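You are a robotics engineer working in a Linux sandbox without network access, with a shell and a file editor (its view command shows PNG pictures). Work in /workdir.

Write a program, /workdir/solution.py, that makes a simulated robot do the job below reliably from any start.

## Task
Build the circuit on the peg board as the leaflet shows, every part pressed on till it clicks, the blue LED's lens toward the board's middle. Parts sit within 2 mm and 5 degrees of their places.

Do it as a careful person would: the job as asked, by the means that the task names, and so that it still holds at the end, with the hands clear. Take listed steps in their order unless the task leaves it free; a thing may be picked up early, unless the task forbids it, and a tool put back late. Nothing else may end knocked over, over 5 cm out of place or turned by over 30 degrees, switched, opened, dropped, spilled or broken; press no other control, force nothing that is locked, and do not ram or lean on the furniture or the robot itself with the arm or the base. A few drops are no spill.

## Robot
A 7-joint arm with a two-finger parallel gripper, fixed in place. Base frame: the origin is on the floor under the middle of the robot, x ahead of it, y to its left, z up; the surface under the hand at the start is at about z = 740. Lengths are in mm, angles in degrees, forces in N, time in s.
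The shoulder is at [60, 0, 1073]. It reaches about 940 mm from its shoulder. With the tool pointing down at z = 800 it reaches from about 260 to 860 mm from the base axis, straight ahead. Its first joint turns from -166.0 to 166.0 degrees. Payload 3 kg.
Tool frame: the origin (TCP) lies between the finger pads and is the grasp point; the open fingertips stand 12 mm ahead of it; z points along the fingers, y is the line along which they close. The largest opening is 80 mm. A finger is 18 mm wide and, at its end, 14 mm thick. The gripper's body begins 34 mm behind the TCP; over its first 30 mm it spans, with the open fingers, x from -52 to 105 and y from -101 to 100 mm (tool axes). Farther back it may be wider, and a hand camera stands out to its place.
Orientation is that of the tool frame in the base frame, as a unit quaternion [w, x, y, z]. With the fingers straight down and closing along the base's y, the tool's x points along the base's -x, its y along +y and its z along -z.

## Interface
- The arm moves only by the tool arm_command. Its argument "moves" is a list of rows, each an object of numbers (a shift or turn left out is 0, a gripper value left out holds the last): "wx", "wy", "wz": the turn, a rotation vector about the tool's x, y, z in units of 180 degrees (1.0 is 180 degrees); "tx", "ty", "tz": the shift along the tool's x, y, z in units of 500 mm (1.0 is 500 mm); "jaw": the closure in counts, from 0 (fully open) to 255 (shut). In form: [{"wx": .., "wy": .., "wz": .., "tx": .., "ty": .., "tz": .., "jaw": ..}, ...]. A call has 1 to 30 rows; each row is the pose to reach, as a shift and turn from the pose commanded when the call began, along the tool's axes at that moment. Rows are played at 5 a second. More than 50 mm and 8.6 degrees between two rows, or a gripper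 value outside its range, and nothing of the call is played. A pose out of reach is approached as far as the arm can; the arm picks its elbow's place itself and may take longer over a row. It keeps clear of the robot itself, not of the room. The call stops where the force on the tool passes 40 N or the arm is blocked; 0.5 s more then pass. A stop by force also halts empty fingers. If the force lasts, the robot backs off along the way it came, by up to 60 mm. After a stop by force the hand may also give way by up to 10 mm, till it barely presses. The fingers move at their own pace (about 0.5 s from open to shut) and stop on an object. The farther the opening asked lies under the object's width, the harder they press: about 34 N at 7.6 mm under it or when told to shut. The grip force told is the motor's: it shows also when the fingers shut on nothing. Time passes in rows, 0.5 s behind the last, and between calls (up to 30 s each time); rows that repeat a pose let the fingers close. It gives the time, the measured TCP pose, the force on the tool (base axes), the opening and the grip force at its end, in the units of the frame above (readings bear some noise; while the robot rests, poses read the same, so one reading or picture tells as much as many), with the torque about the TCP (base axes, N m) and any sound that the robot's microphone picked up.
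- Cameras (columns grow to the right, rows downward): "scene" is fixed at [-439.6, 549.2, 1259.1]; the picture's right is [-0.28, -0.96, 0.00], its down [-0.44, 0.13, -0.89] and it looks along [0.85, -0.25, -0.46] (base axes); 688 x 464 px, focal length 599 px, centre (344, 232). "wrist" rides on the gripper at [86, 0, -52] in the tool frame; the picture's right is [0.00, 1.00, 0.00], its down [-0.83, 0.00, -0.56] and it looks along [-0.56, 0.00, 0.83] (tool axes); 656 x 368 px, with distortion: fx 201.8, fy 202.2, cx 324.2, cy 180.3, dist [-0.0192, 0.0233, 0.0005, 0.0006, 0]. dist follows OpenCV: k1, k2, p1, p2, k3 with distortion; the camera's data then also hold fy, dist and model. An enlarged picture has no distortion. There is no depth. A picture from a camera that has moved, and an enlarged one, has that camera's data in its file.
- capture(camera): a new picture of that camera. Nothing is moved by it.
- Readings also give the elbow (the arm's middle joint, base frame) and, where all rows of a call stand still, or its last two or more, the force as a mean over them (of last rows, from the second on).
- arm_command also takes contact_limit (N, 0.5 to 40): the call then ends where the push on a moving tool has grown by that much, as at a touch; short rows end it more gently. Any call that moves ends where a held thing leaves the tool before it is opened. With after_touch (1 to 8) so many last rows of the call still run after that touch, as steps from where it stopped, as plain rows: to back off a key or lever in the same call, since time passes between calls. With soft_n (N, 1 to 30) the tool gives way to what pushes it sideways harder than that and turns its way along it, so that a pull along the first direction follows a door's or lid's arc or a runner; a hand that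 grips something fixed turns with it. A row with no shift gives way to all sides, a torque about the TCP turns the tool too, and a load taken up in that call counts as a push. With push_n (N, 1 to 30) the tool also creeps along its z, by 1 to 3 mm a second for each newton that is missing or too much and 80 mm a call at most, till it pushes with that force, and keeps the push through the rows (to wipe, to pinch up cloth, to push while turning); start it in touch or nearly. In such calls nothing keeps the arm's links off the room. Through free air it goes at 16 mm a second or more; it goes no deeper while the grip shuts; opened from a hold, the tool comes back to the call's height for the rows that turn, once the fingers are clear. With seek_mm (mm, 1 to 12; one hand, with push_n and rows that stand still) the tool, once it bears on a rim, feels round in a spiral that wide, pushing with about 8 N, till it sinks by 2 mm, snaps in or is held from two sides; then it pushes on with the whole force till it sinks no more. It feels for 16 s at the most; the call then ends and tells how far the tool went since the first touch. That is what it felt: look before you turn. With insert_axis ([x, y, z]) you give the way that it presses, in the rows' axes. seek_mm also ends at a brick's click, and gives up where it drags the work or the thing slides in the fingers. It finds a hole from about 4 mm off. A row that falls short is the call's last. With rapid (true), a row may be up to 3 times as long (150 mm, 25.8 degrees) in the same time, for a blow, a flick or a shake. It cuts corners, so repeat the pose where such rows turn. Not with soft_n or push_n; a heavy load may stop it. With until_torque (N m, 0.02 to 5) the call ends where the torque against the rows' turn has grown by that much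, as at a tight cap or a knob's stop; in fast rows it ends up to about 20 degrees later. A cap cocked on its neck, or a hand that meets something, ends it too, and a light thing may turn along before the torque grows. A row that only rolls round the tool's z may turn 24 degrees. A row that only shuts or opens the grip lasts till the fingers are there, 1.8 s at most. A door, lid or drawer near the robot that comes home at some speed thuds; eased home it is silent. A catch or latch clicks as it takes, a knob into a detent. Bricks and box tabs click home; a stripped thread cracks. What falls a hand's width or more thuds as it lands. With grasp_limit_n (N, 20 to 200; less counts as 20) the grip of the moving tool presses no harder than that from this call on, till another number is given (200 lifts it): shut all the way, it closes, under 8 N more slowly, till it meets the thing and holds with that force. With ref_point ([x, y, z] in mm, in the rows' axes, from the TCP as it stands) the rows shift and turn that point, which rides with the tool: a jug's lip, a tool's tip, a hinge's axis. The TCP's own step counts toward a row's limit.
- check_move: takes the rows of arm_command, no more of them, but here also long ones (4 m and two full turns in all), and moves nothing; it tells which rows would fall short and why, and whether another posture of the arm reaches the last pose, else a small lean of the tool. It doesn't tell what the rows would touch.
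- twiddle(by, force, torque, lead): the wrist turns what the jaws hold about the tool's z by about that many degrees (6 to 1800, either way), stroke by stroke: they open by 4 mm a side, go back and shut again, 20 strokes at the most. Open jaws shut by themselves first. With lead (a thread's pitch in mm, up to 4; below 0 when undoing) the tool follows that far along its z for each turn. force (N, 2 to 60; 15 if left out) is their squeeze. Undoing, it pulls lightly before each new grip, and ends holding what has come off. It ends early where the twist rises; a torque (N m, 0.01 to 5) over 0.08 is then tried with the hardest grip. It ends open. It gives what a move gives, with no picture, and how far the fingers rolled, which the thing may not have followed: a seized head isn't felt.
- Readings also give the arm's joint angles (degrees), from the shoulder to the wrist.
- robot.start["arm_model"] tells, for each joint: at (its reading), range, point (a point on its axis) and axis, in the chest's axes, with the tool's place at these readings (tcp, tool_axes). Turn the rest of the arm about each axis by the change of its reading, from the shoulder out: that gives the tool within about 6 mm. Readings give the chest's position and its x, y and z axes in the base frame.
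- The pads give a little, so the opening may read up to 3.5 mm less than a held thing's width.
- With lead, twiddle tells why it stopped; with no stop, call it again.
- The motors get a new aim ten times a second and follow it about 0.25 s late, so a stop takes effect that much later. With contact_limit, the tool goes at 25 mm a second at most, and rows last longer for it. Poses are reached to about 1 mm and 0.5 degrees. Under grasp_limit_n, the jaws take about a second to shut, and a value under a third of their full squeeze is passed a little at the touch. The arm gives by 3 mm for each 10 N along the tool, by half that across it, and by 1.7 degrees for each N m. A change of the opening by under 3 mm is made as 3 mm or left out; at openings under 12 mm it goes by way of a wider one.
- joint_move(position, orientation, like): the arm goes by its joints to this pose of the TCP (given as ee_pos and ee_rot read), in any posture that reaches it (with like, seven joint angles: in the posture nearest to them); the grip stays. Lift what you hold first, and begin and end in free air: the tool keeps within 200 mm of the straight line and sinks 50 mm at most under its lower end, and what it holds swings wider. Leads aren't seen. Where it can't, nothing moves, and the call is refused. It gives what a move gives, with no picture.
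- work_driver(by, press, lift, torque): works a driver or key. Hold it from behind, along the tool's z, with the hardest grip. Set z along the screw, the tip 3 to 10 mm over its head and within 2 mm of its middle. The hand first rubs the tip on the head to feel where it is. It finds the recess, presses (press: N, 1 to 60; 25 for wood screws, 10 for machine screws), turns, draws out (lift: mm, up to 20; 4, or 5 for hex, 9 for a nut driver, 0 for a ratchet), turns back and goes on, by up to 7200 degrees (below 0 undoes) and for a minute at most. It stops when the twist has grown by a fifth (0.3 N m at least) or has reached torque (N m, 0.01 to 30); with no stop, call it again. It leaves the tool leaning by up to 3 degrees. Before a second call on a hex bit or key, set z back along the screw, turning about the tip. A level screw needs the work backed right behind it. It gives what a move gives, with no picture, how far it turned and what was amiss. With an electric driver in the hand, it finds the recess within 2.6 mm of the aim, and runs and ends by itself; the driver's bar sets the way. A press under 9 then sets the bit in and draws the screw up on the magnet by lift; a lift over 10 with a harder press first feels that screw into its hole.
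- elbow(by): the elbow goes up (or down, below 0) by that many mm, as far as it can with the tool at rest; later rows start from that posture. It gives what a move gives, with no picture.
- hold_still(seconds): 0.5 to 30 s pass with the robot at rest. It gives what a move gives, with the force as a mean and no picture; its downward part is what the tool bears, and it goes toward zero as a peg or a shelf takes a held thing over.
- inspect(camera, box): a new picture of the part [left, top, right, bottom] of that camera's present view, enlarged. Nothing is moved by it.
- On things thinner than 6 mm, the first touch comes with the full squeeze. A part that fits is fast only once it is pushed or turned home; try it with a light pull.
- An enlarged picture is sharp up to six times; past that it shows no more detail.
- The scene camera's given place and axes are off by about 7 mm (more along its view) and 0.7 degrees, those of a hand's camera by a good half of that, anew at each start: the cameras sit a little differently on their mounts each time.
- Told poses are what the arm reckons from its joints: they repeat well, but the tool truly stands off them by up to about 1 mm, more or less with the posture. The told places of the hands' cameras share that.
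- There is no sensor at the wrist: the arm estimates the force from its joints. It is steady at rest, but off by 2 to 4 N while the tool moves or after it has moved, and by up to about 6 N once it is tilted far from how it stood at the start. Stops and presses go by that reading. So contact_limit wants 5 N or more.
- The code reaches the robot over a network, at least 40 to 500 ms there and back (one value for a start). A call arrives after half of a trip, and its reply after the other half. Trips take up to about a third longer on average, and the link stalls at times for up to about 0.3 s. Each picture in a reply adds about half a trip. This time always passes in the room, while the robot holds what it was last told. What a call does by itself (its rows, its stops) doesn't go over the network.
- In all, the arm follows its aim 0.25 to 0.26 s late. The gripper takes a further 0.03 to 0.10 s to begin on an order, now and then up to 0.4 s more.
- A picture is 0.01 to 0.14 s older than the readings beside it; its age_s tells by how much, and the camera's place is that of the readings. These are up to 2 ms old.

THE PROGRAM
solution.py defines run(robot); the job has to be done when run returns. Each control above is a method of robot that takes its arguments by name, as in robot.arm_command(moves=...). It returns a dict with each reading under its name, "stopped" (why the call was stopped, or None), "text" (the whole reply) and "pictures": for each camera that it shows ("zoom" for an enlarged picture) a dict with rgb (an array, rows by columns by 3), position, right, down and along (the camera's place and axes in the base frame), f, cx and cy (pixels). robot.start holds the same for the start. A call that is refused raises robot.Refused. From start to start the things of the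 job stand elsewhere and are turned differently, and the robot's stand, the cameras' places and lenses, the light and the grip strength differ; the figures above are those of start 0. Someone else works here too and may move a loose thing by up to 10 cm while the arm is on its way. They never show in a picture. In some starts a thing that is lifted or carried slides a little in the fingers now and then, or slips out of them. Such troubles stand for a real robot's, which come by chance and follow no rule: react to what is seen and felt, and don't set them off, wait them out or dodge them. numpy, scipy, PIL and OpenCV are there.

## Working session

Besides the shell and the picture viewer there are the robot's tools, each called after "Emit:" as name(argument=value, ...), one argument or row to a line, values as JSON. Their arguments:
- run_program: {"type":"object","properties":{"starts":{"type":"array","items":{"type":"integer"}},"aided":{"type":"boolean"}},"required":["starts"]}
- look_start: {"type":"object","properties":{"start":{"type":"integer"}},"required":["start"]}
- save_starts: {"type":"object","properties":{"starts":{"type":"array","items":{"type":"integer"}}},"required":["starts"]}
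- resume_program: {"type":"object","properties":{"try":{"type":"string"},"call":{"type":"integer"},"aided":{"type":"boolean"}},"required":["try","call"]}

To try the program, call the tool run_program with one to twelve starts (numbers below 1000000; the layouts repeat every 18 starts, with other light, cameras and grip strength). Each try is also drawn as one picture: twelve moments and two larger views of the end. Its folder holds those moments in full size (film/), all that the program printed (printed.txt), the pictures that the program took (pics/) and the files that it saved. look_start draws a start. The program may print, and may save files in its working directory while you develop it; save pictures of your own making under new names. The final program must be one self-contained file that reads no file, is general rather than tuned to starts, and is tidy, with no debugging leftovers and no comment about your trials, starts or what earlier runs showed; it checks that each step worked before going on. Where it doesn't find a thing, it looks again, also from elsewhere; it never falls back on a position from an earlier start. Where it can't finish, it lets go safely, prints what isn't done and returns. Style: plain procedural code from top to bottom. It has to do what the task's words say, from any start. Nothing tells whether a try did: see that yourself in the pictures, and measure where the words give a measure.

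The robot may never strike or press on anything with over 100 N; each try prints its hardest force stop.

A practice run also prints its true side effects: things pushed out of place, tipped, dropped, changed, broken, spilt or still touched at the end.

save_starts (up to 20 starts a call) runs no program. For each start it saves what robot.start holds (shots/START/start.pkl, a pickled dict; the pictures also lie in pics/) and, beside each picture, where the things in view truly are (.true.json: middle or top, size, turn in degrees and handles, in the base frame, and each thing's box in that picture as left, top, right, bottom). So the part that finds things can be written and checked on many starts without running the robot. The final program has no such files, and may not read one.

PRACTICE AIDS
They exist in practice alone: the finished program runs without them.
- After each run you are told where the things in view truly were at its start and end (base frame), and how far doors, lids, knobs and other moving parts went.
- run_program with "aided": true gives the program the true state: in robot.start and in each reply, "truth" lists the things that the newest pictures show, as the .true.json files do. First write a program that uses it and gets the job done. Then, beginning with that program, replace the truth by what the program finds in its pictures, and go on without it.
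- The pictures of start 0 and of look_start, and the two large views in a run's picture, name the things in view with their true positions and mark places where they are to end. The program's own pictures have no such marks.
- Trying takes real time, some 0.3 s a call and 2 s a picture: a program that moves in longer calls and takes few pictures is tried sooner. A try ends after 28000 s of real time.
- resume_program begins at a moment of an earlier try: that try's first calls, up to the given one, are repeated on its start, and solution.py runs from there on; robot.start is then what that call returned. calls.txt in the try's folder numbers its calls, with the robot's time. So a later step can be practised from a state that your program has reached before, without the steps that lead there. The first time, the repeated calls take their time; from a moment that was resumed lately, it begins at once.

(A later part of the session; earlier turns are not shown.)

```bash
cd /workdir && cat src/e_board.py src/f_table.py src/g_travel.py src/h_parts.py
```

```text
# ---------------------------------------------------------------- the board
# Its frame lies in the middle of the printed sheet, x toward column 9 and y toward row P.

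TABLE = 740.0  # roughly
SHEET = 12.9  # the printed sheet over the table
BATTERY_OUTLINE = rectangle(32.4, 40.05, -90.47)


def peg(name):
    return np.array([28 * (int(name[1]) - 4.5), 28 * (3 - "PQRSTUV".index(name[0])), 0.0])


def board_model():
    edges = [marks(rectangle(145, 103), 0.1, LIGHT, gap=4), marks(BATTERY_OUTLINE, 0, -LIGHT, 0.7, 3)]
    for a, b in (("P2", "Q2"), ("U2", "V2"), ("P4", "P9"), ("V4", "V9"), ("R5", "T5"), ("R7", "T7"), ("R9", "T9")):
        half = np.abs(peg(a) - peg(b))[:2] / 2
        outline = octagon(*(half + np.where(half > 0, 8.54, 8.0)), 4.11, *(peg(a) + peg(b))[:2] / 2)
        edges.append(marks(outline, 0, -LIGHT, 0.7, 3))
    return SimpleNamespace(edges=np.concatenate(edges), solids=[solid(prism(rectangle(155, 113), -0.3, -SHEET))])


BOARD = board_model()
PEGS = solid(prism(rectangle(143, 101), 0, 5.85))


def spot_board(view, frame, half, scale):
    """A rough pose of the board in one view: a light sheet with a dark rim on all four sides."""
    image, valid = top_view(view, frame, half, scale)
    shade = np.log(image @ LIGHT.astype(np.float32) + 10)
    darkest = cv2.erode(shade, np.ones((3, 3)))
    peaks = []
    for angle in range(0, 180, 4):
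        sides = []
        for hx, hy, x, y in ((0, 85, 145, 0), (0, 85, -145, 0), (125, 0, 0, 103), (125, 0, 0, -103)):
            def strip(picture, out, width):
                centre = np.array((x, y)) * (1 + out / norm((x, y)))
                return cv2.filter2D(picture, -1, stencil(rectangle(hx or width, hy or width, *centre), angle, scale))
            sides.append(strip(shade, -14, 8) - strip(darkest, 5, 3))
        seen = cv2.filter2D(valid.astype(np.float32), -1, stencil(rectangle(150, 108), angle, scale))
        peaks.append(peak((np.min(sides, 0) + np.mean(sides, 0)) * (seen > 0.8), frame, half, scale, angle))
    return max(peaks, key=lambda p: p[0])[1]


def built_board(job):
    """The board with the parts that are on it, as a model to fit."""
    edges = [BOARD.edges]
    for place in job.done:
        printed, R = place.kind.print.edges[::2].copy(), place.pose[:3, :3]
        printed["at"] = apply(place.pose, printed["at"])
        printed["along"], printed["out"] = printed["along"] @ R.T, printed["out"] @ R.T
        edges.append(printed)
    return SimpleNamespace(edges=np.concatenate(edges), solids=BOARD.solids + solids_of(job.done))


def board_near(job, target):
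    """Seeks the board around a point from above. Gives its pose and the view that shows it, or None."""
    if not 300 < radius(job, target) < 850 or not move(job, camera_at(job, target, 380, 0, 20)):
        return None
    rough = spot_board(look(job, prism(circle(270, *target[:2]), target[2])), pose(target), (380, 380), 0.4)
    if norm(rough[:2, 3] - target[:2]) < 200:
        move(job, camera_at(job, rough[:3, 3], 300, 0, 15))
    view = look(job, apply(rough, prism(rectangle(175, 135), 0)))
    fits = [fit([view], built_board(job), rough @ turn("z", flip), (14, 10, 6, 3, 2, 1, 1)) for flip in (0, 180)]
    T, share = max(fits, key=lambda f: f[1])
    return (T, view) if share > 0.55 else None


def find_board(job):
    """Seeks the board where the scene camera suggests, and then where the hand camera does as it turns."""
    home = aim_of(job)
    level = pose((*home[:2, 3], TABLE + SHEET))
    found = board_near(job, spot_board(view_of(job.robot.start["pictures"]["scene"]), level, (700, 700), 0.25)[:3, 3])
    for twist in (0, 90, -90, 180):
        if not found:
            move(job, pose(home[:3, 3]) @ turn("z", azimuth(job, home[:3, 3]) + twist) @ DOWN)
            found = board_near(job, spot_board(look(job, [level[:3, 3]], 1), level, (450, 450), 0.3)[:3, 3])
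    return found


def slide_board(job, T):
    """Takes over the board's place and turn on the table from a measured pose."""
    job.board = job.board @ step(unstep(inv(job.board) @ T) * (1, 1, 0, 0, 0, 1))


def sight_board(job, views):
    """The board's pose as these views show it, or None if it is no longer where it was."""
    T, share = fit(views, built_board(job), job.board, (4, 2, 1, 0.6), (0.1, 0.1, 3, 10, 10, 0.1))
    note("board", round(share, 2), unstep(inv(job.board) @ T), pic=(views[0], built_board(job), T) if share < 0.6 else None)  #dbg
    if share < 0.5:
        return None
    slide_board(job, T)
    return T


def follow_board(job):
    """Finds the board again after it has been moved."""
    move(job, lift(max(0, job.table + 150 - aim_of(job)[2, 3])) @ aim_of(job))
    found = board_near(job, job.board[:3, 3])
    note("follow board", found and unstep(inv(job.board) @ found[0]))  #dbg
    if found:
        slide_board(job, found[0])
    return bool(found)


def reconcile(job, found):
    """Sets the board's pose and the camera's place on the hand so that the sightings of all views agree."""
    def misses(x):
        rows = [x[6:] * (0.5, 0.5, 0.5, 2, 2, 2)]
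        for view, (points, planes, scale, _) in found:
            rows.append(scale * (planes * apply(inv(view.told @ step(x[6:])) @ job.board @ step(x[:6]), points)).sum(1))
        return np.concatenate(rows)

    x = least_squares(misses, least_squares(misses, np.zeros(12)).x, loss="cauchy", f_scale=0.7).x
    job.board, job.correction = job.board @ step(x[:6]), step(x[6:])
    job.table = job.board[2, 3] - SHEET


def calibrate(job, view):
    """Finds the camera's true place on the hand, and the board's, from several sides."""
    found, missed = [(view, sightings(view, BOARD, job.board, 0.8))], 0
    for distance, twist, slant in ((190, -70, 25), (190, 0, 45), (190, 80, 10), (190, 150, 5), (180, 0, -5)):
        tool = camera_at(job, job.board[:3, 3], distance, twist, slant)
        if posture(job, tool) is not None and move(job, tool):
            view = look(job, apply(job.board, prism(rectangle(150, 108), 0)))
            T, share = max((fit([view], BOARD, job.board, (*wide, 10, 6, 3, 1.5, 0.8)) for wide in ((), (20, 14))), key=lambda f: f[1])
            note("calibrate", round(share, 2), unstep(inv(job.board) @ T), unstep(job.correction))  #dbg
            missed += share < 0.6
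            if share >= 0.6:
                found.append((view, sightings(view, BOARD, T, 0.8)))
                reconcile(job, found)
    return len(found) > 2 and missed < 2


# ---------------------------------------------------------------- the table

MAT = 6.0
LEAFLET = SimpleNamespace(edges=marks(rectangle(210, 148.5, 0, 148.5), 0, LIGHT, gap=8),
                          solids=[solid(prism(rectangle(210, 148.5, 0, 148.5), -0.3, -4))])
SPAN = (720, 400)


def hue_of(rgb):
    """Colour without brightness."""
    shares = rgb[..., :3] + 4
    return 3 * shares / shares.sum(-1, keepdims=True)


def usual(colours):
    """The colour that most of these pixels have."""
    some = colours[::1 + len(colours) // 400]
    near = norm(some[:, None] - some, axis=2) < 0.08
    return np.median(some[near[np.argmax(near.sum(1))]], 0)


def on_plan(job, mask, scale):
    """The points of the table for which a mask over its plan is set."""
    return apply(job.plan, np.c_[np.argwhere(mask)[:, ::-1] / scale - SPAN, np.zeros(mask.sum())])


def plan_mask(job, solids, scale, grow=0):
    mask = np.zeros((int(2 * SPAN[1] * scale), int(2 * SPAN[0] * scale)), np.uint8)
    for s in solids:
        corners = (apply(inv(job.plan), s.corners)[:, :2] + SPAN) * scale
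        cv2.fillConvexPoly(mask, cv2.convexHull(np.round(corners).astype(np.int32)), 1)
    return cv2.dilate(mask, np.ones((2 * round(grow * scale) + 1,) * 2, np.uint8)) > 0


def find_leaflet(job, views):
    """The leaflet and its stand as a solid: behind the board, a long foot where all views show paper."""
    frame, half, scale = job.plan @ pose((0, 250, 0)), (450, 250), 0.4
    paper = np.min([np.where(valid, cv2.dilate(np.log(image[..., 0] + 10), np.ones((5, 5))), 9)
                    for image, valid in (top_view(view, frame, half, scale) for view in views)], 0)
    paper[paper == 9] = np.median(paper[paper < 9])
    peaks = []
    for angle in range(-44, 45, 2):
        def strip(*shape):
            return cv2.filter2D(paper, -1, stencil(rectangle(*shape), angle, scale), borderType=cv2.BORDER_REPLICATE)
        inside = np.min([strip(25, 8, x, 10) for x in (-183, -65, 65, 183)], 0)
        outside = np.max([strip(205, 3, 0, -12), strip(6, 10, -228, 0), strip(6, 10, 228, 0)], 0)
        peaks.append(peak(inside - outside, frame, half, scale, angle))
    starts = [foot @ pose((x, -7, 5.5)) @ turn("x", 60)
              for _, foot in sorted(peaks, key=lambda p: -p[0])[:6] for x in (0, 18, -18, 36, -36)]
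    sheet, _ = max((fit(views, LEAFLET, T, (14, 10, 6, 4, 3), (0.1, 3, 0.1, 100, 3, 3)) for T in starts), key=lambda f: f[1])
    corners = apply(sheet, prism(rectangle(212, 150, 0, 148), 0))
    return solid(corners, np.c_[corners[:, :2] - np.outer(corners[:, 2] - job.table, sheet[:2, 2]) / 2, np.full(4, job.table)])


def find_grounds(job, views, scale=0.5):
    """The table top and the mats on it, each as a solid with its colour."""
    image, valid = 0, False
    for view in views[::-1]:
        view.clear[covered(view, [job.leaflet], 3)] = 0
        layer, seen = top_view(view, job.plan @ lift(MAT), SPAN, scale)
        image, valid = np.where(seen[..., None], layer, image), valid | seen
    hue = hue_of(cv2.GaussianBlur(image, (0, 0), 1))
    board = placed(job.board, BOARD.solids)
    job.white = usual(hue[valid & plan_mask(job, board, scale)])
    valid &= ~plan_mask(job, board, scale, 6)
    grounds, rest, top = [], valid & plan_mask(job, board, scale, 70), job.table
    for _ in range(3):
        colour = usual(hue[rest])
        alike = valid & (norm(hue - colour, axis=2) < max(0.04, 0.45 * norm(colour - job.white)))
        count, labels, sizes, _ = cv2.connectedComponentsWithStats(
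            cv2.morphologyEx(alike.astype(np.uint8), cv2.MORPH_OPEN, np.ones((3, 3))), connectivity=4)
        areas = sizes[1:, 4] / scale ** 2
        if count < 2 or areas.max() < 15000:
            break
        keep = 1 + np.flatnonzero(areas > 5000 if not grounds else areas == areas.max())
        points = on_plan(job, np.isin(labels, keep), scale)[:, :2].astype(np.float32)
        outline = cv2.boxPoints(cv2.minAreaRect(points)) if grounds else cv2.convexHull(points)[:, 0]
        grounds.append(SimpleNamespace(solid=solid(prism(outline, top, top - 20)), colour=colour, top=top))
        if len(grounds) == 1:
            valid &= plan_mask(job, [grounds[0].solid], scale, 10)
            rest = valid & plan_mask(job, board, scale, 280) & ~alike
        else:
            rest &= ~plan_mask(job, [grounds[-1].solid], scale, 4)
        top = job.table + MAT
    return grounds


def find_walls(job):
    """A wall along each edge of the table that faces neither the robot nor the scene camera."""
    corners = cv2.boxPoints(cv2.minAreaRect(np.float32(job.grounds[0].solid.corners[:, :2])))
    watchers = np.array([job.shoulder, job.robot.start["pictures"]["scene"]["position"]])[:, :2]
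    walls = []
    for a, b in zip(corners, np.roll(corners, -1, 0)):
        out = 200 * unit(a + b - 2 * corners.mean(0))
        if ((watchers - a) @ out < 0).all():
            walls.append(solid(prism(np.array([a, b, b + out, a + out]), job.table, job.table + 600)))
    return walls


def look_over_table(job):
    """Wide views from over the board and from either side of it, each in four enlarged quarters."""
    views = []
    for aside, distance in ((0, 470), (-250, 400), (250, 400)):
        target = apply(job.plan, np.r_[(aside, -90) + min(job.doubt, 3) * job.dice.uniform(-20, 20, 2), 0])
        target[:2] += max(0, 430 - radius(job, target)) * job.plan[:2, 1]
        move(job, camera_at(job, target, distance, 0, 8), 80)
        unwind(job)
        views += [take_view(job, middle, 1.96) for middle in product((0, 1), repeat=2)]
    return views


def square(side):
    return np.ones((2 * int(side / 2) + 1,) * 2, np.uint8)


def vivid(job, ground):
    """Whether grey parts stand out against this ground by its colour."""
    return norm(ground.colour - job.white) > 0.14


def mark_things(job, view):
    """Fills the view's fourth channel with how unlike the table and its mats each pixel is."""
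    smooth = cv2.GaussianBlur(view.image, (0, 0), 0.8)
    hue, shade = hue_of(smooth), smooth[..., :3].mean(2)
    scale = view.f / (view.pose[2, 3] - job.table)
    table, *mats = [np.uint8(covered(view, [ground.solid])) for ground in job.grounds]
    view.known = (table > 0) & (view.clear > 0)
    view.known &= ~covered(view, [job.leaflet] + placed(job.board, BOARD.solids) + solids_of(job.done, job.board), round(scale))
    places = [cv2.erode(sum(mats, 0 * table), square(16 * scale)) == 0] + [cv2.dilate(m, square(10 * scale)) > 0 for m in mats]
    unlike = np.full(view.clear.shape, np.inf)
    for ground, there in zip(job.grounds, places):
        off = norm(hue - ground.colour, axis=2) / max(0.14, norm(ground.colour - job.white))
        bare = there & view.known & (off < 0.3)
        if not vivid(job, ground) and bare.sum() > 500:
            black = np.float32((off < 1.3) * (1.7 - 3.3 * shade / np.median(shade[bare])))
            off = np.maximum(off, cv2.morphologyEx(black, cv2.MORPH_OPEN, square(5 * scale)))  # but no strip of shadow
        unlike = np.minimum(unlike, np.where(there, off, np.inf))
    keep_things(view, np.clip((unlike - 0.35) / 0.5, 0, 1), scale)


def keep_things(view, thing, scale):
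    """Stores a map of things as the view's fourth channel, without specks and holes."""
    sealed = cv2.morphologyEx(np.uint8((thing > 0.4) & view.known), cv2.MORPH_CLOSE, square(2 * scale))
    _, labels, sizes, _ = cv2.connectedComponentsWithStats(1 - sealed, connectivity=4)
    inner = cv2.erode(np.uint8((labels == 0) | (sizes[labels, 4] < 500 * scale ** 2)), square(3))
    view.image[..., 3] = 255 * cv2.morphologyEx(np.maximum(thing, inner), cv2.MORPH_OPEN, square(3))


# ---------------------------------------------------------------- getting about

OVER = 82.0  # the tool's height over the table on its way


def reachable(job, T):
    key = (*np.round(T[:3, 3] / 8), *np.round(30 * T[:3, 1:3]).ravel())
    if key not in job.reached:
        job.reached[key] = (posture(job, T) or 0) > job.table + 70
    return job.reached[key]


def scenery(job):
    return [ground.solid for ground in job.grounds] + placed(job.board, BOARD.solids + [PEGS]) + job.tall


def route(job, start, end):
    """The plainest way between two poses on which the hand and its load stay clear and within reach, or nearly so."""
    carried = BODY + (placed(job.load.held, [solid(job.load.kind.corners)]) if job.load else [])
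    corners = np.vstack([s.corners for s in carried])
    room = min(8, *(clearance(placed(P, carried), job.tall) - 0.1 for P in (start, end)))
    floor = min(job.table + 62, *(apply(P, corners)[:, 2].min() - 2 for P in (start, end)))
    ways = []
    for back, up, level in sorted(product((0, 40, 80, 120, 180), (0, 50), (0, 1)), key=lambda way: np.dot(way, (1, 1, 70))):
        stops = [pose((*-back * unit((P[:3, 3] - job.shoulder)[:2]), up)) @ P for P in (start, end)]
        if level:
            stops = [pose(P[:3, 3]) @ turn("z", lean_and_twist(job, P)[1]) @ DOWN for P in stops]
        way = [P for A, B in zip([start] + stops, stops + [end]) if not np.allclose(A, B) for P in line(job, A, B)]
        hits = [clearance(placed(P, carried), job.tall) < room or apply(P, corners)[:, 2].min() < floor for P in way[:-1]]
        ways.append((5 * sum(hits) + sum(not reachable(job, P) for P in way[:-1]), way))
        if not ways[-1][0]:
            break
    if len(ways) > 1: note("route", back, up, level, min(w[0] for w in ways))  #dbg
    return min(ways, key=lambda way: way[0])[1]


def travel(job, T, opening=None):
    """Goes up, across at a height over the table, and down to T. False if it did not get there."""
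    for _ in range(2):
        start = aim_of(job)
        up, over = (lift(max(0, job.table + OVER - P[2, 3])) @ P for P in (start, T))
        path = ([] if np.allclose(start, up) else line(job, start, up)) + route(job, up, over)
        arrived = play(job, path + [over] * 2, opening)
        if arrived and abs(job.reading["joint angles"][2]) > 30:
            j = job.reading["joint angles"]  #dbg
            job.reading = job.robot.elbow(by=300)
            note("elbow", np.round(j), np.round(job.reading["joint angles"]))  #dbg
        if arrived and (np.allclose(over, T) or move(job, T)):
            return True
        note("travel", str(job.reading["stopped"])[:60], tool_pose(job)[:3, 3], "for", T[:3, 3], "from", start[:3, 3], job.miss, np.round(job.reading["joint angles"]))  #dbg
        if job.reading["stopped"]:
            break
        miss = unstep(inv(over) @ tool_pose(job))
        if not arrived and (norm(miss[:3]) > 20 or norm(miss[3:]) > 8):
            untangle(job)
    return False


def look_from_two_sides(job, target, half):
    """Two close views of a patch of the table, from left and right as far as the arm can get there."""
    patch = apply(pose(target) @ turn("z", azimuth(job, target)), prism(rectangle(*half), 0))
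    distance, views = max(110 + 0.6 * max(half), 2.3 * half[0]), []
    sides = (1, -1) if azimuth(job, aim_of(job)[:3, 3]) > azimuth(job, target) else (-1, 1)
    for side in sides:
        for aside, slant in product((0.4, 0.2, 0, -0.2), (12, 25, 38, 50)):
            tool = camera_at(job, target, distance / np.cos(np.radians(slant)) ** 0.7, 0, slant, side * aside * distance)
            if clearance(placed(tool, BODY), job.tall, 16) > 15 and reachable(job, tool):
                travel(job, tool, 80)
                views.append(look(job, patch))
                mark_things(job, views[-1])
                break
    return views


# ---------------------------------------------------------------- the parts
# A part's frame lies on its top face midway between its end studs, x along the row of studs.

PLATE, FOOT = 4.2, 7.35  # the plate's underside, and the sockets' rims, below the top face


def hold(axis, centre, width, cost):
    """A way to pinch a part: along which of its axes, where, and how wide it is there."""
    return SimpleNamespace(axis=np.eye(3)["xyz".index(axis)], centre=np.array(centre, float), width=width, cost=cost)


def kind_of(name, studs, outline, printed, mounted=(), holds=()):
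    """A kind of part: its solids, the edges that show it by its contour, its print or both, and its holds."""
    solids = [solid(prism(outline, -0.4, 0.5 - PLATE)), *mounted]
    solids += [solid(prism(circle(4.85, x, sides=10), 0.5 - PLATE, -FOOT)) for x in studs]
    solids += [solid(prism(circle(1.85, x, sides=6), -0.4, 2.8)) for x in studs]
    contour, printed = np.concatenate([s.edges for s in solids]), np.concatenate(printed)
    (hx, hy), y, z = np.ptp(outline, axis=0) / 2, outline[:, 1].mean(), -PLATE / 2
    offsets = [x for x in (0, 6, -6, 13, -13, 24, -24, 45, -45, 64, -64) if abs(x) < hx - 7]
    holds = list(holds) + [hold("y", (x, y, z), 2 * hy, abs(x) / 6 + y / 2) for x in offsets]
    holds += [hold("z", (x, 0, -2.3), 10.2, 8) for x in (studs[0], studs[-1])]
    holds += [hold(axis, (x, 0, 2), 3.7, 30) for axis in "xy" for x in (studs[0], studs[-1]) if hy < 12]
    if hx < 39:
        holds.append(hold("x", (0, y, z), 2 * hx, 3 if hx < 36 else 12))
    return SimpleNamespace(name=name, solids=solids, corners=np.vstack([s.corners for s in solids]), size=(hx, hy),
                           middle=y, studs=studs, holds=holds, edges=np.concatenate([contour, printed]),
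                           contour=SimpleNamespace(solids=solids, edges=contour),
                           print=SimpleNamespace(solids=solids, edges=printed))


def link(name, count):
    studs = 28 * (np.arange(count) - (count - 1) / 2)
    printed = [marks(circle(4.55, x), 0.3, GREEN) for x in studs]
    printed += [marks(circle(4.8, x), z, GREEN, up=-1) for x in studs for z in (-PLATE, 0.7 - FOOT)]
    printed += [marks([(x + d, -3.5), (x + d, 3.5)], 0, GREEN, 1.0, 1.2) for x in studs[:-1] for d in (11, 14, 17)]
    return kind_of(name, studs, octagon(studs[-1] + 7.1, 6.5, 3.7), printed)


def module(name, label, ink, mounted=(), holds=()):
    """A grey plate with a label; the tint label tells that from the plate, and ink its lines from it."""
    printed = [marks([(x, -7.5), (x, 7.5)], 0, ink, 0.6, 1.2) for x in (-21.41, 21.41)]
    printed += [marks(circle(4.44, x), 0.57, THING if label is None else -label) for x in (-28, 28)]
    if label is not None:
        printed += [marks(octagon(37.55, 9.75, 5.4), 0, label)]
    return kind_of(name, (-28, 28), octagon(38.9, 11.1, 6.2), printed, mounted, holds)


def column(*rings, x=0.0):
    return solid(*(prism(circle(r, x, sides=12), z) for r, z in rings))


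TWO, THREE, SIX = link("two-stud link", 2), link("three-stud link", 3), link("six-stud link", 6)
RESISTOR = module("resistor", -LIGHT, LIGHT)
SWITCH = module("switch", -RED, LIGHT, [solid(prism(rectangle(8.4, 4.4), 0, 2.5)), solid(prism(rectangle(6.8, 3), 2.5, 9))])
FUSE = module("fuse", -BLUE, -RED, [solid(prism(rectangle(5, 3), 0, 4))], [hold("y", (0, 0, 3), 6, 8)])
LED = module("LED", -BLUE, LIGHT, [column((2.6, 0), (2.6, 5), x=16)], [hold("y", (16, 0, 3), 5.2, 10)])
CAPACITOR = module("capacitor", None, -LIGHT, [column((2.6, 0), (2.6, 6))], [hold(axis, (0, 0, 4), 5.2, 6) for axis in "xy"])
LAMP = module("lamp", -BLUE, -RED, [column((7.4, 0), (7.4, 4.4)), column((5.5, 4.4), (5.5, 12.5)),
                                    column((4.3, 12.5), (6, 17.5), (5.1, 21.3), (2.3, 23.8))],
              [hold("x", (0, 0, z), 11.8, 3) for z in (9, 12)])
MOTOR = module("motor", -LIGHT, LIGHT, [column((9.9, 0), (9.9, 24.5))],
               [hold("x", (0, 0, z), 19.8, 3) for z in (12, 17)])
OVERTURNED = module("overturned module", None, -LIGHT)  # of whichever kind
BATTERY = kind_of("battery", (-28, 28), rectangle(38.6, 31.2, 0, 20.7),
                  [marks(circle(4.44, x), 0.57, LIGHT) for x in (-28, 28)]
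                  + [marks(rectangle(3.4, 4.6, x, y), 0, RED) for x, y in ((-34.5, 21.2), (34.5, 40.2))],
                  [solid(prism(rectangle(29.4, 19.6, 0, 31), 0, 7), prism(rectangle(29.4, 13, 0, 31.5), 14.3)),
                   *(solid(prism(rectangle(1.3, 19.7, x, 31), 0, 13.3)) for x in (-28.1, 28.1))],
                  [hold("x", (0, 29, 5), 58.8, 0)])

# The leaflet, level by level. A part's x runs from its first peg to its second: so the battery's
# cells lie toward column 0, and the LED's lens toward the board's middle.
CIRCUIT = (((BATTERY, "T2", "R2"), (TWO, "P2", "Q2"), (TWO, "U2", "V2"), (SIX, "P4", "P9"), (SIX, "V4", "V9"),
            (THREE, "R5", "T5"), (THREE, "R7", "T7"), (THREE, "R9", "T9")),
           ((TWO, "Q2", "R2"), (TWO, "T2", "U2"), (SWITCH, "P2", "P4"), (FUSE, "V2", "V4"), (RESISTOR, "P5", "R5"),
            (RESISTOR, "P7", "R7"), (RESISTOR, "T9", "V9"), (LED, "V5", "T5"), (LAMP, "T7", "V7"), (MOTOR, "P9", "R9")),
           ((CAPACITOR, "R5", "R7"), (CAPACITOR, "T7", "T9")))


def places_of_circuit():
    """Each part's place, as its pose on the board when it is snapped on."""
    return [SimpleNamespace(kind=kind, level=level, name=f"{kind.name} {a}-{b}",
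                            pose=pose((peg(a) + peg(b)) / 2) @ lift(12.35 + 7.0 * level) @ turn("z", heading(peg(b) - peg(a))))
            for level, row in enumerate(CIRCUIT) for kind, a, b in row]


def solids_of(parts, frame=np.eye(4)):
    return [s for part in parts for s in placed(frame @ part.pose, part.kind.solids)]
```

```bash
cd /workdir && cat src/i_find.py src/i_hunt.py
```

```text
# ---------------------------------------------------------------- finding the loose parts

ON_EDGE = (38.9, 3.5)
STANCES = ([(kind, kind.size, roll, 0) for kind in (TWO, THREE, SIX) for roll in (0, 50, -50, 90, -90, 158, -158)]
           + [(kind, (kind.size[0], 2), roll, 0) for kind in (TWO, THREE, SIX) for roll in (90, -90)]
           + [(kind, kind.size, 0, 0) for kind in (RESISTOR, CAPACITOR, FUSE)]
           + [(OVERTURNED, OVERTURNED.size, 165, flip) for flip in (0, 180)]
           + [(kind, ON_EDGE, roll, flip) for kind, roll in ((LAMP, 100), (MOTOR, 100), (OVERTURNED, 90)) for flip in (0, 180)]
           + [(BATTERY, BATTERY.size, 0, flip) for flip in (0, 90, 180, 270)])


def unexplained(views, solids, frame, half, scale):
    """Level slices through what the solids leave unexplained: 1 where all views show a thing, -1 where one shows none."""
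    layers = []
    for view in views:
        free = view.known & ~covered(view, solids, 1 + round(2 * view.f / (view.pose[2, 3] - frame[2, 3])))
        layer = SimpleNamespace(**{**vars(view), "image": view.image[..., 3] / 127.5 - 1, "clear": np.float32(free)})
        slices = [top_view(layer, frame @ lift(z), half, scale) for z in (5, 11, 17, 22)]
        layers.append([np.where(valid, image, np.nan) for image, valid in slices])
    return np.nan_to_num(np.fmin.reduce(layers), nan=-0.1)


def blobs_of(mask, least):
    """The mask's patches of at least so many pixels, the largest first."""
    _, labels, sizes, _ = cv2.connectedComponentsWithStats(cv2.morphologyEx(np.uint8(mask), cv2.MORPH_OPEN, np.ones((2, 2))))
    return [labels == 1 + k for k in np.argsort(-sizes[1:, 4]) if sizes[1 + k, 4] >= least]


def guesses(slices, blob, frame, half, scale):
    """Kinds and rough poses that might account for a blob."""
    bars = {}
    for size in {stance[1] for stance in STANCES}:
        shown, height = (slices[1:].max(0), 12) if size[1] < 4 else (slices[:2].max(0), 8)
        peaks = [peak(np.where(blob, cv2.filter2D(shown, -1, stencil(rectangle(*size), angle, scale)), -1),
                      frame @ lift(height), half, scale, angle) for angle in range(0, 180, 5)]
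        filled, T = max(peaks, key=lambda p: p[0])
        if filled > (-0.3 if size[1] < 7 else 0.3):
            bars[size] = T
    return [(kind, bars[size] @ turn("z", flip) @ turn("x", roll) @ pose((0, -kind.middle, 2)))
            for kind, size, roll, flip in STANCES if size in bars]


def colour_at(job, views, T, xs, ys, z=0.0):
    """The middling colour at a grid of points of a part where it glares least; black if a view shows no thing there."""
    x, y = np.meshgrid(xs, ys)
    grid = np.stack([x, y, np.full(x.shape, z)], -1)
    colours = [np.median(sample(view.image, pixels(view, grid, T)), (0, 1)) for view in views]
    return min((colour[:3] * (colour[3] > 100) for colour in colours), key=sum) / job.white


def named_module(job, views, T):
    """Which module lies face up at T, by its label and what stands on it; and its pose."""
    label = colour_at(job, views, T, np.r_[-33:34:2.0], (-8, -7, -6, 6, 7, 8))
    rim = colour_at(job, views, T, np.r_[-30:31:2.0], (-10.3, 10.3)).mean()
    red, green, blue = hue_of(label)
    if red - blue < 0.2:
        top = min(colour_at(job, views, T, np.r_[-2:3.0] + x, np.r_[-2:3.0] + y, 24.5).mean() for x, y in circle(6, sides=6))
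        return (CAPACITOR if label.mean() > 0.86 * rim else SWITCH if label.mean() > 0.5 * rim
                else MOTOR if top > 0.52 * rim else RESISTOR), T
    if green - blue > 1.7 * (red - green):
        return LAMP, T
    lenses = [hue_of(colour_at(job, views, T, np.r_[-1:2.0] + x, (-1, 0, 1), 3))[2] for x in (16, -16)]
    return (LED, T @ turn("z", 180 * np.argmax(lenses))) if max(lenses) > 1.1 else (FUSE, T)


def named_on_edge(views, T):
    """Which module stands on its edge at T, by what juts out from either face; and its pose."""
    for (kind, x, lowest), P in product(((MOTOR, 7.7, 7), (LAMP, 1, 17)), (T, T @ lift(-PLATE) @ turn("x", 180))):
        points = [[(side * x, 0, z) for side in (1, -1) for z in range(lowest, 22, 2)]]
        if all(sample(view.image[..., 3] * view.known, pixels(view, points, P)).mean() > 105 for view in views):
            return kind, fit(views, kind, P, (2, 1, 0.6))[0]
    return OVERTURNED, T


def best_of(job, views, candidates):
    """The candidate whose edges the views bear out best, or None if they bear out none."""
    best, most = None, 0
    for kind, T in candidates:
        T = fit(views, kind, T, (3, 2, 1, 0.6))[0]
        agreed, sought = agreement(views, kind, T, 0.6)
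        if agreed > 0.55 * sought and 2 * agreed - sought > most and apply(T, kind.corners)[:, 2].min() > job.table - 2.5:
            best, most = SimpleNamespace(kind=kind, pose=T), 2 * agreed - sought
    return best


def whole_part(job, views, rough):
    """The best of these guesses, or of the links that it may be a stretch of, if the views show all of it."""
    candidates = []
    for kind, T in rough:
        T = fit(views, kind.contour, T, (7, 4, 2), (0.1, 0.1, 0.3, 0.2, 0.5, 0.1))[0]
        face_up = kind.size == RESISTOR.size and tilt_of(T) < 50
        candidates.append(named_module(job, views, fit(views, kind, T, (2, 1))[0]) if face_up else (kind, T))
    part = best_of(job, views, candidates)
    if part and part.kind.size == RESISTOR.size and 50 < tilt_of(part.pose) < 135:
        part.kind, part.pose = named_on_edge(views, part.pose)
    if part and part.kind in (TWO, THREE):
        part = best_of(job, views, [(kind, part.pose @ pose((x, 0, 0))) for kind in (TWO, THREE, SIX)
                                    for x in kind.studs - part.kind.studs[0] if x <= kind.studs[-1] - part.kind.studs[-1]])
    if part and all(sample(view.clear, pixels(view, part.kind.corners, part.pose)[None], cv2.BORDER_CONSTANT).min() > 0.99
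                    for view in views):
        return part
    return None


def identify(job, views, frame, half, scale=0.5):
    """Adds the parts that the views show on a level patch and that are not yet known."""
    dismissed = False
    while len(views) > 1:
        slices = unexplained(views, solids_of(job.loose), frame, half, scale)
        blobs = blobs_of(np.where(dismissed, 0, slices[:3].max(0)) > 0, 150 * scale ** 2)
        if not blobs:
            break
        blob = cv2.dilate(np.uint8(blobs[0]), square(3)) > 0
        part = whole_part(job, views, guesses(slices, blob, frame, half, scale))
        if part and all(norm(part.pose[:3, 3] - other.pose[:3, 3]) > 5 for other in job.loose):
            job.loose.append(part)
        else:
            dismissed = dismissed | blob


def scan(job, target, half):
    views = look_from_two_sides(job, target, half)
    identify(job, views, pose((*target[:2], job.table)), np.full(2, norm(half)))
    return views


def still_shown(views, part):
    """Whether the views that should show a known part do."""
    points = np.vstack([s.corners.mean(0) for s in part.kind.solids])
    for view in views:
        at = pixels(view, points, part.pose)[None]
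        if sample(np.float32(view.known), at, cv2.BORDER_CONSTANT).min() > 0.99 and sample(view.image, at)[..., 3].mean() < 100:
            return False
    return True


def lacking(job, kind):
    """How many parts of a kind are neither on the board nor known to lie about."""
    return sum(place.kind is kind for place in job.todo) - sum(part.kind is kind for part in job.loose)


def missing(job):
    """Whether a part is lacking that no overturned module can account for."""
    kinds = {place.kind.name: place.kind for place in job.todo}.values()
    return sum(max(0, lacking(job, kind)) for kind in kinds) > -lacking(job, OVERTURNED)


def survey(job, views):
    """Scans what the wide views show beyond the known parts, till none is lacking; the rest is kept as clutter."""
    scale, tried = 0.5, []
    for view in views:
        mark_things(job, view)
    job.loose = [part for part in job.loose if still_shown(views, part) and lacking(job, part.kind) >= 0]
    table = cv2.erode(np.uint8(plan_mask(job, [job.grounds[0].solid], scale)), square(16 * scale)) > 0
    table &= ~plan_mask(job, [job.leaflet], scale, 6)
    job.clutter = []
    while missing(job):
        shown = unexplained(views, solids_of(job.loose), job.plan, SPAN, scale)[:3].max(0) > 0
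        shown &= table & ~plan_mask(job, solids_of(job.loose), scale, 8)
        shown = cv2.morphologyEx(np.uint8(shown), cv2.MORPH_CLOSE, square(10 * scale))
        patches = [on_plan(job, blob, scale) for blob in blobs_of(shown, 120 * scale ** 2)]
        patches = [p for p in patches if radius(job, p.mean(0)) < 950]
        tries = [sum(norm(p.mean(0) - spot) < 25 for spot in tried) for p in patches]
        if min(tries, default=2) > 1:
            job.clutter = [solid(prism(p[:, :2], job.table, job.table + 20)) for p in patches]
            return
        here = tool_pose(job)[:3, 3]
        order = sorted(zip(tries, patches), key=lambda pair: (pair[0], norm(pair[1].mean(0) - here)))
        frame = turn("z", azimuth(job, order[0][1].mean(0)))
        group = apply(inv(frame), order[0][1])
        tried.append(order[0][1].mean(0))
        for count, patch in order[1:]:
            larger = np.vstack([group, apply(inv(frame), patch)])
            if count == 0 and (np.ptp(larger, axis=0)[:2] < (125, 200)).all():
                group = larger
                tried.append(patch.mean(0))
        target = apply(frame, (group.min(0) + group.max(0)) / 2) + (0, 0, 10)
        known = len(job.loose)
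        close = scan(job, target, np.maximum(np.ptp(group, axis=0)[:2] / 2 + 18, 55 + 25 * order[0][0]))
        if order[0][0] and len(job.loose) == known:
            hunt(job, close, order[0][1])


def look_over_board(job, margin=0):
    """Two views of the board from fixed perches, each with the board's pose in it; none if the board is lost."""
    for _ in range(2):
        views = []
        for perch in job.perches:
            travel(job, job.board @ perch, 80)
            views.append(look(job, apply(job.board, prism(rectangle(160 + margin, 118 + margin), 0, 25))))
            views[-1].board = sight_board(job, views[-1:])
        unwind(job)
        if all(view.board is not None for view in views):
            return views
        if not follow_board(job):
            break
    return []


def mark_changes(job, view, before):
    """Marks things as on the table, but on the board by how unlike an earlier view from the same perch each pixel is."""
    mark_things(job, view)
    scale, corners = view.f / (view.pose[2, 3] - view.board[2, 3]), prism(rectangle(160, 118), 8)
    warp = cv2.getPerspectiveTransform(*(np.float32(pixels(v, corners, v.board)) for v in (before, view)))
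    old = cv2.warpPerspective(np.dstack([before.image[..., :3], before.clear]), warp, view.clear.shape[::-1])
    there = covered(view, placed(view.board, BOARD.solids + solids_of(job.done)), round(3 * scale))
    view.known = np.where(there, (old[..., 3] > 0.99) & (view.clear > 0), view.known)
    new, old = (np.log(cv2.GaussianBlur(image[..., :3], (0, 0), 0.55 * scale) + 20) for image in (view.image, old))
    off = np.maximum(cv2.erode(old, square(2 * scale)) - new, new - cv2.dilate(old, square(2 * scale))).max(2)
    keep_things(view, np.where(there, np.clip((off - 0.06) / 0.2, 0, 1), view.image[..., 3] / 255), scale)


# ---------------------------------------------------------------- hunting for a part that has fallen
# It may lie in any pose and against any background, so many poses are tried at once on the
# pictures' own edges. An edge's direction is kept as a vector of twice its angle.

SIGHTS = unit(np.random.default_rng(0).normal(size=(300, 3)))


def steps(v):
    T = np.tile(np.eye(4), (len(v), 1, 1))
    T[:, :3, 3], T[:, :3, :3] = v[:, :3], Rotation.from_rotvec(v[:, 3:], degrees=True).as_matrix()
    return T


def edges_shown(kind, eye):
    """How much each of a part's edge samples counts as seen from the eye."""
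    edges = kind.edges
    facing = np.einsum("nij,nj->ni", edges["faces"], unit(eye - edges["at"]))
    shown = (facing.prod(1) < 0) & ~crossings(kind.solids, edges["at"], eye)[0]
    return shown * np.where(edges["tint"][:, 3] > 0, 1, 0.5 * (facing[:, 0] > 0.15))


def grain(job, view, patch):
    """A map of the directions of the view's edges where a part about the patch may show, and that region itself."""
    outline = cv2.convexHull(np.float32(patch[:, :2]))
    near, far = (covered(view, [solid(prism((outline + circle(r, sides=8)).reshape(-1, 2), patch[0, 2], patch[0, 2] + 25))])
                 for r in (7, 30))
    dy, dx = np.gradient(np.log(cv2.GaussianBlur(view.image[..., :3], (0, 0), 0.7) + 20), axis=(0, 1))
    xx, xy, yy = (dx * dx).mean(2), (dx * dy).mean(2), (dy * dy).mean(2)
    inside = (near | far & ~covered(view, solids_of(job.done, job.board), 4)) & ~covered(view, solids_of(job.loose)) & (view.clear > 0)
    pale = covered(view, [ground.solid for ground in job.grounds if not vivid(job, ground)])
    inside &= ~view.known | pale | (cv2.dilate(view.image[..., 3], square(9)) > 100)
    return np.float32(np.dstack([yy - xx, -2 * xy, xx + yy + 0.0004]) / (xx + yy + 0.0004)[..., None] * inside[..., None])


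def likeness(views, maps, edges, shown, poses):
    """For each pose, how many of the edge samples the maps bear out, and how many they ought to."""
    at, along = np.float32(np.c_[edges["at"], np.ones(len(edges))].T), np.float32(edges["along"].T)
    agreed = sought = 0
    for view, image in zip(views, maps):
        P = np.float32((inv(view.pose) @ poses)[:, :3])
        q, a = P @ at, P[..., :3] @ along
        xy = q[:, :2] / q[:, 2:]
        u, v = (a[:, :2] - xy * a[:, 2:]).transpose(1, 0, 2)
        g = sample(image, np.float32(view.centre) + view.f * xy.transpose(0, 2, 1), cv2.BORDER_CONSTANT)
        weight = shown[np.argmin(np.einsum("nij,ni->nj", P[..., :3], P[..., 3]) @ SIGHTS.T, 1)]
        match = (g[..., 0] * (u * u - v * v) + 2 * g[..., 1] * u * v) / (u * u + v * v + 0.05)
        agreed, sought = agreed + (weight * (match + 0.3 * (g[..., 2] - 1))).sum(1), sought + weight.sum(1)
    return agreed, sought


def sunk(job, kind, poses):
    """Which poses would put the part into the board or the table."""
    x, y, z = ((inv(job.board) @ poses)[:, :3] @ np.c_[kind.corners, np.ones(len(kind.corners))][::3].T).transpose(1, 0, 2)
    return (z < np.where((np.abs(x) < 152) & (np.abs(y) < 110), -1.5, -SHEET - 2.5)).any(1)


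def likeliest(job, views, grains, kind, patch):
    """The part's likeliest pose about a patch for each way up that it may lie, each with its merit and share."""
    shown, dice, parts = np.float32([edges_shown(kind, 250 * sight) for sight in SIGHTS]), job.dice, []
    spread = np.array([1.5, 1, 1.5, 150 / kind.size[1] ** 1.4, 80 / kind.size[0], 60 / kind.size[0]])
    for roll in (0, 90, -90, 180):
        starts = np.c_[dice.choice(patch, 9000) + dice.normal((0, 0, 10), (3, 3, 8), (9000, 3)), np.zeros((9000, 2)), dice.uniform(0, 360, 9000)]
        poses = (steps(starts) @ steps(np.outer(dice.normal(0, 15, 9000), np.eye(6)[4]))
                 @ steps(np.outer(dice.normal(roll, 25, 9000), np.eye(6)[3])) @ pose((0, -kind.middle, 0)))
        for blur, count, stride in ((3, 500, 3), (2, 250, 3), (1.2, 100, 2), (0.6, 24, 1), (0.3, 6, 1)):
            maps = [cv2.GaussianBlur(g, (0, 0), blur * view.f / norm(view.pose[:3, 3] - patch[0])) for g, view in zip(grains, views)]

            def merits(poses):
                agreed, sought = likeness(views, maps, kind.edges[::stride], shown[:, ::stride], poses)
                rolled = np.cos(np.arctan2(poses[:, 2, 1], poses[:, 2, 2]) - np.radians(roll)) < 0.6
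                return agreed - 0.09 / blur * sought - 1000 * (rolled | sunk(job, kind, poses))

            merit = merits(poses)
            poses, merit = poses[np.argsort(-merit)[:count]], -np.sort(-merit)[:count]
            for _ in range(60):
                trials = poses @ steps(dice.normal(0, blur * spread, (count, 6)) * dice.integers(2, size=(count, 6)))
                tried = merits(trials)
                poses[tried > merit], merit = trials[tried > merit], np.maximum(merit, tried)
        T, plain = poses[np.argmax(merit)], kind.edges["tint"][:, 3] > 0
        agreed, sought = (np.ravel(likeness(views, maps, kind.edges[plain], shown[:, plain], T[None]))
                          + 0.5 * np.array(agreement(views, SimpleNamespace(solids=kind.solids, edges=kind.edges[~plain]), T, 0.8)))
        parts.append(SimpleNamespace(kind=kind, pose=T, merit=agreed - 0.35 * sought, share=agreed / sought))
    return parts


def hunt(job, views, patch):
    """Adds the lacking part that the views show about a patch of points, if there is one."""
    kinds = {place.kind.name: place.kind for place in job.todo if lacking(job, place.kind) > 0}
    if len(views) < 2 or not kinds:
        return False
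    grains = [grain(job, view, patch) for view in views]
    parts = [part for kind in kinds.values() for part in likeliest(job, views, grains, kind, patch)]
    part = max(parts, key=lambda part: part.merit)
    note("hunt", views[0].k, part.kind.name, part.pose[:3, 3], "share", round(part.share, 2), [(round(p.merit), round(tilt_of(p.pose))) for p in parts], pic=(views[0], part.kind, part.pose))  #dbg
    dump(f"patch{views[0].k:03d}", patch)  #dbg
    if part.share < 0.42 - 0.03 * min(job.doubt, 4):
        return False
    if part.kind is LED and tilt_of(part.pose) < 50:
        part.pose = named_module(job, views, part.pose)[1]
    job.loose.append(part)
    return True
```

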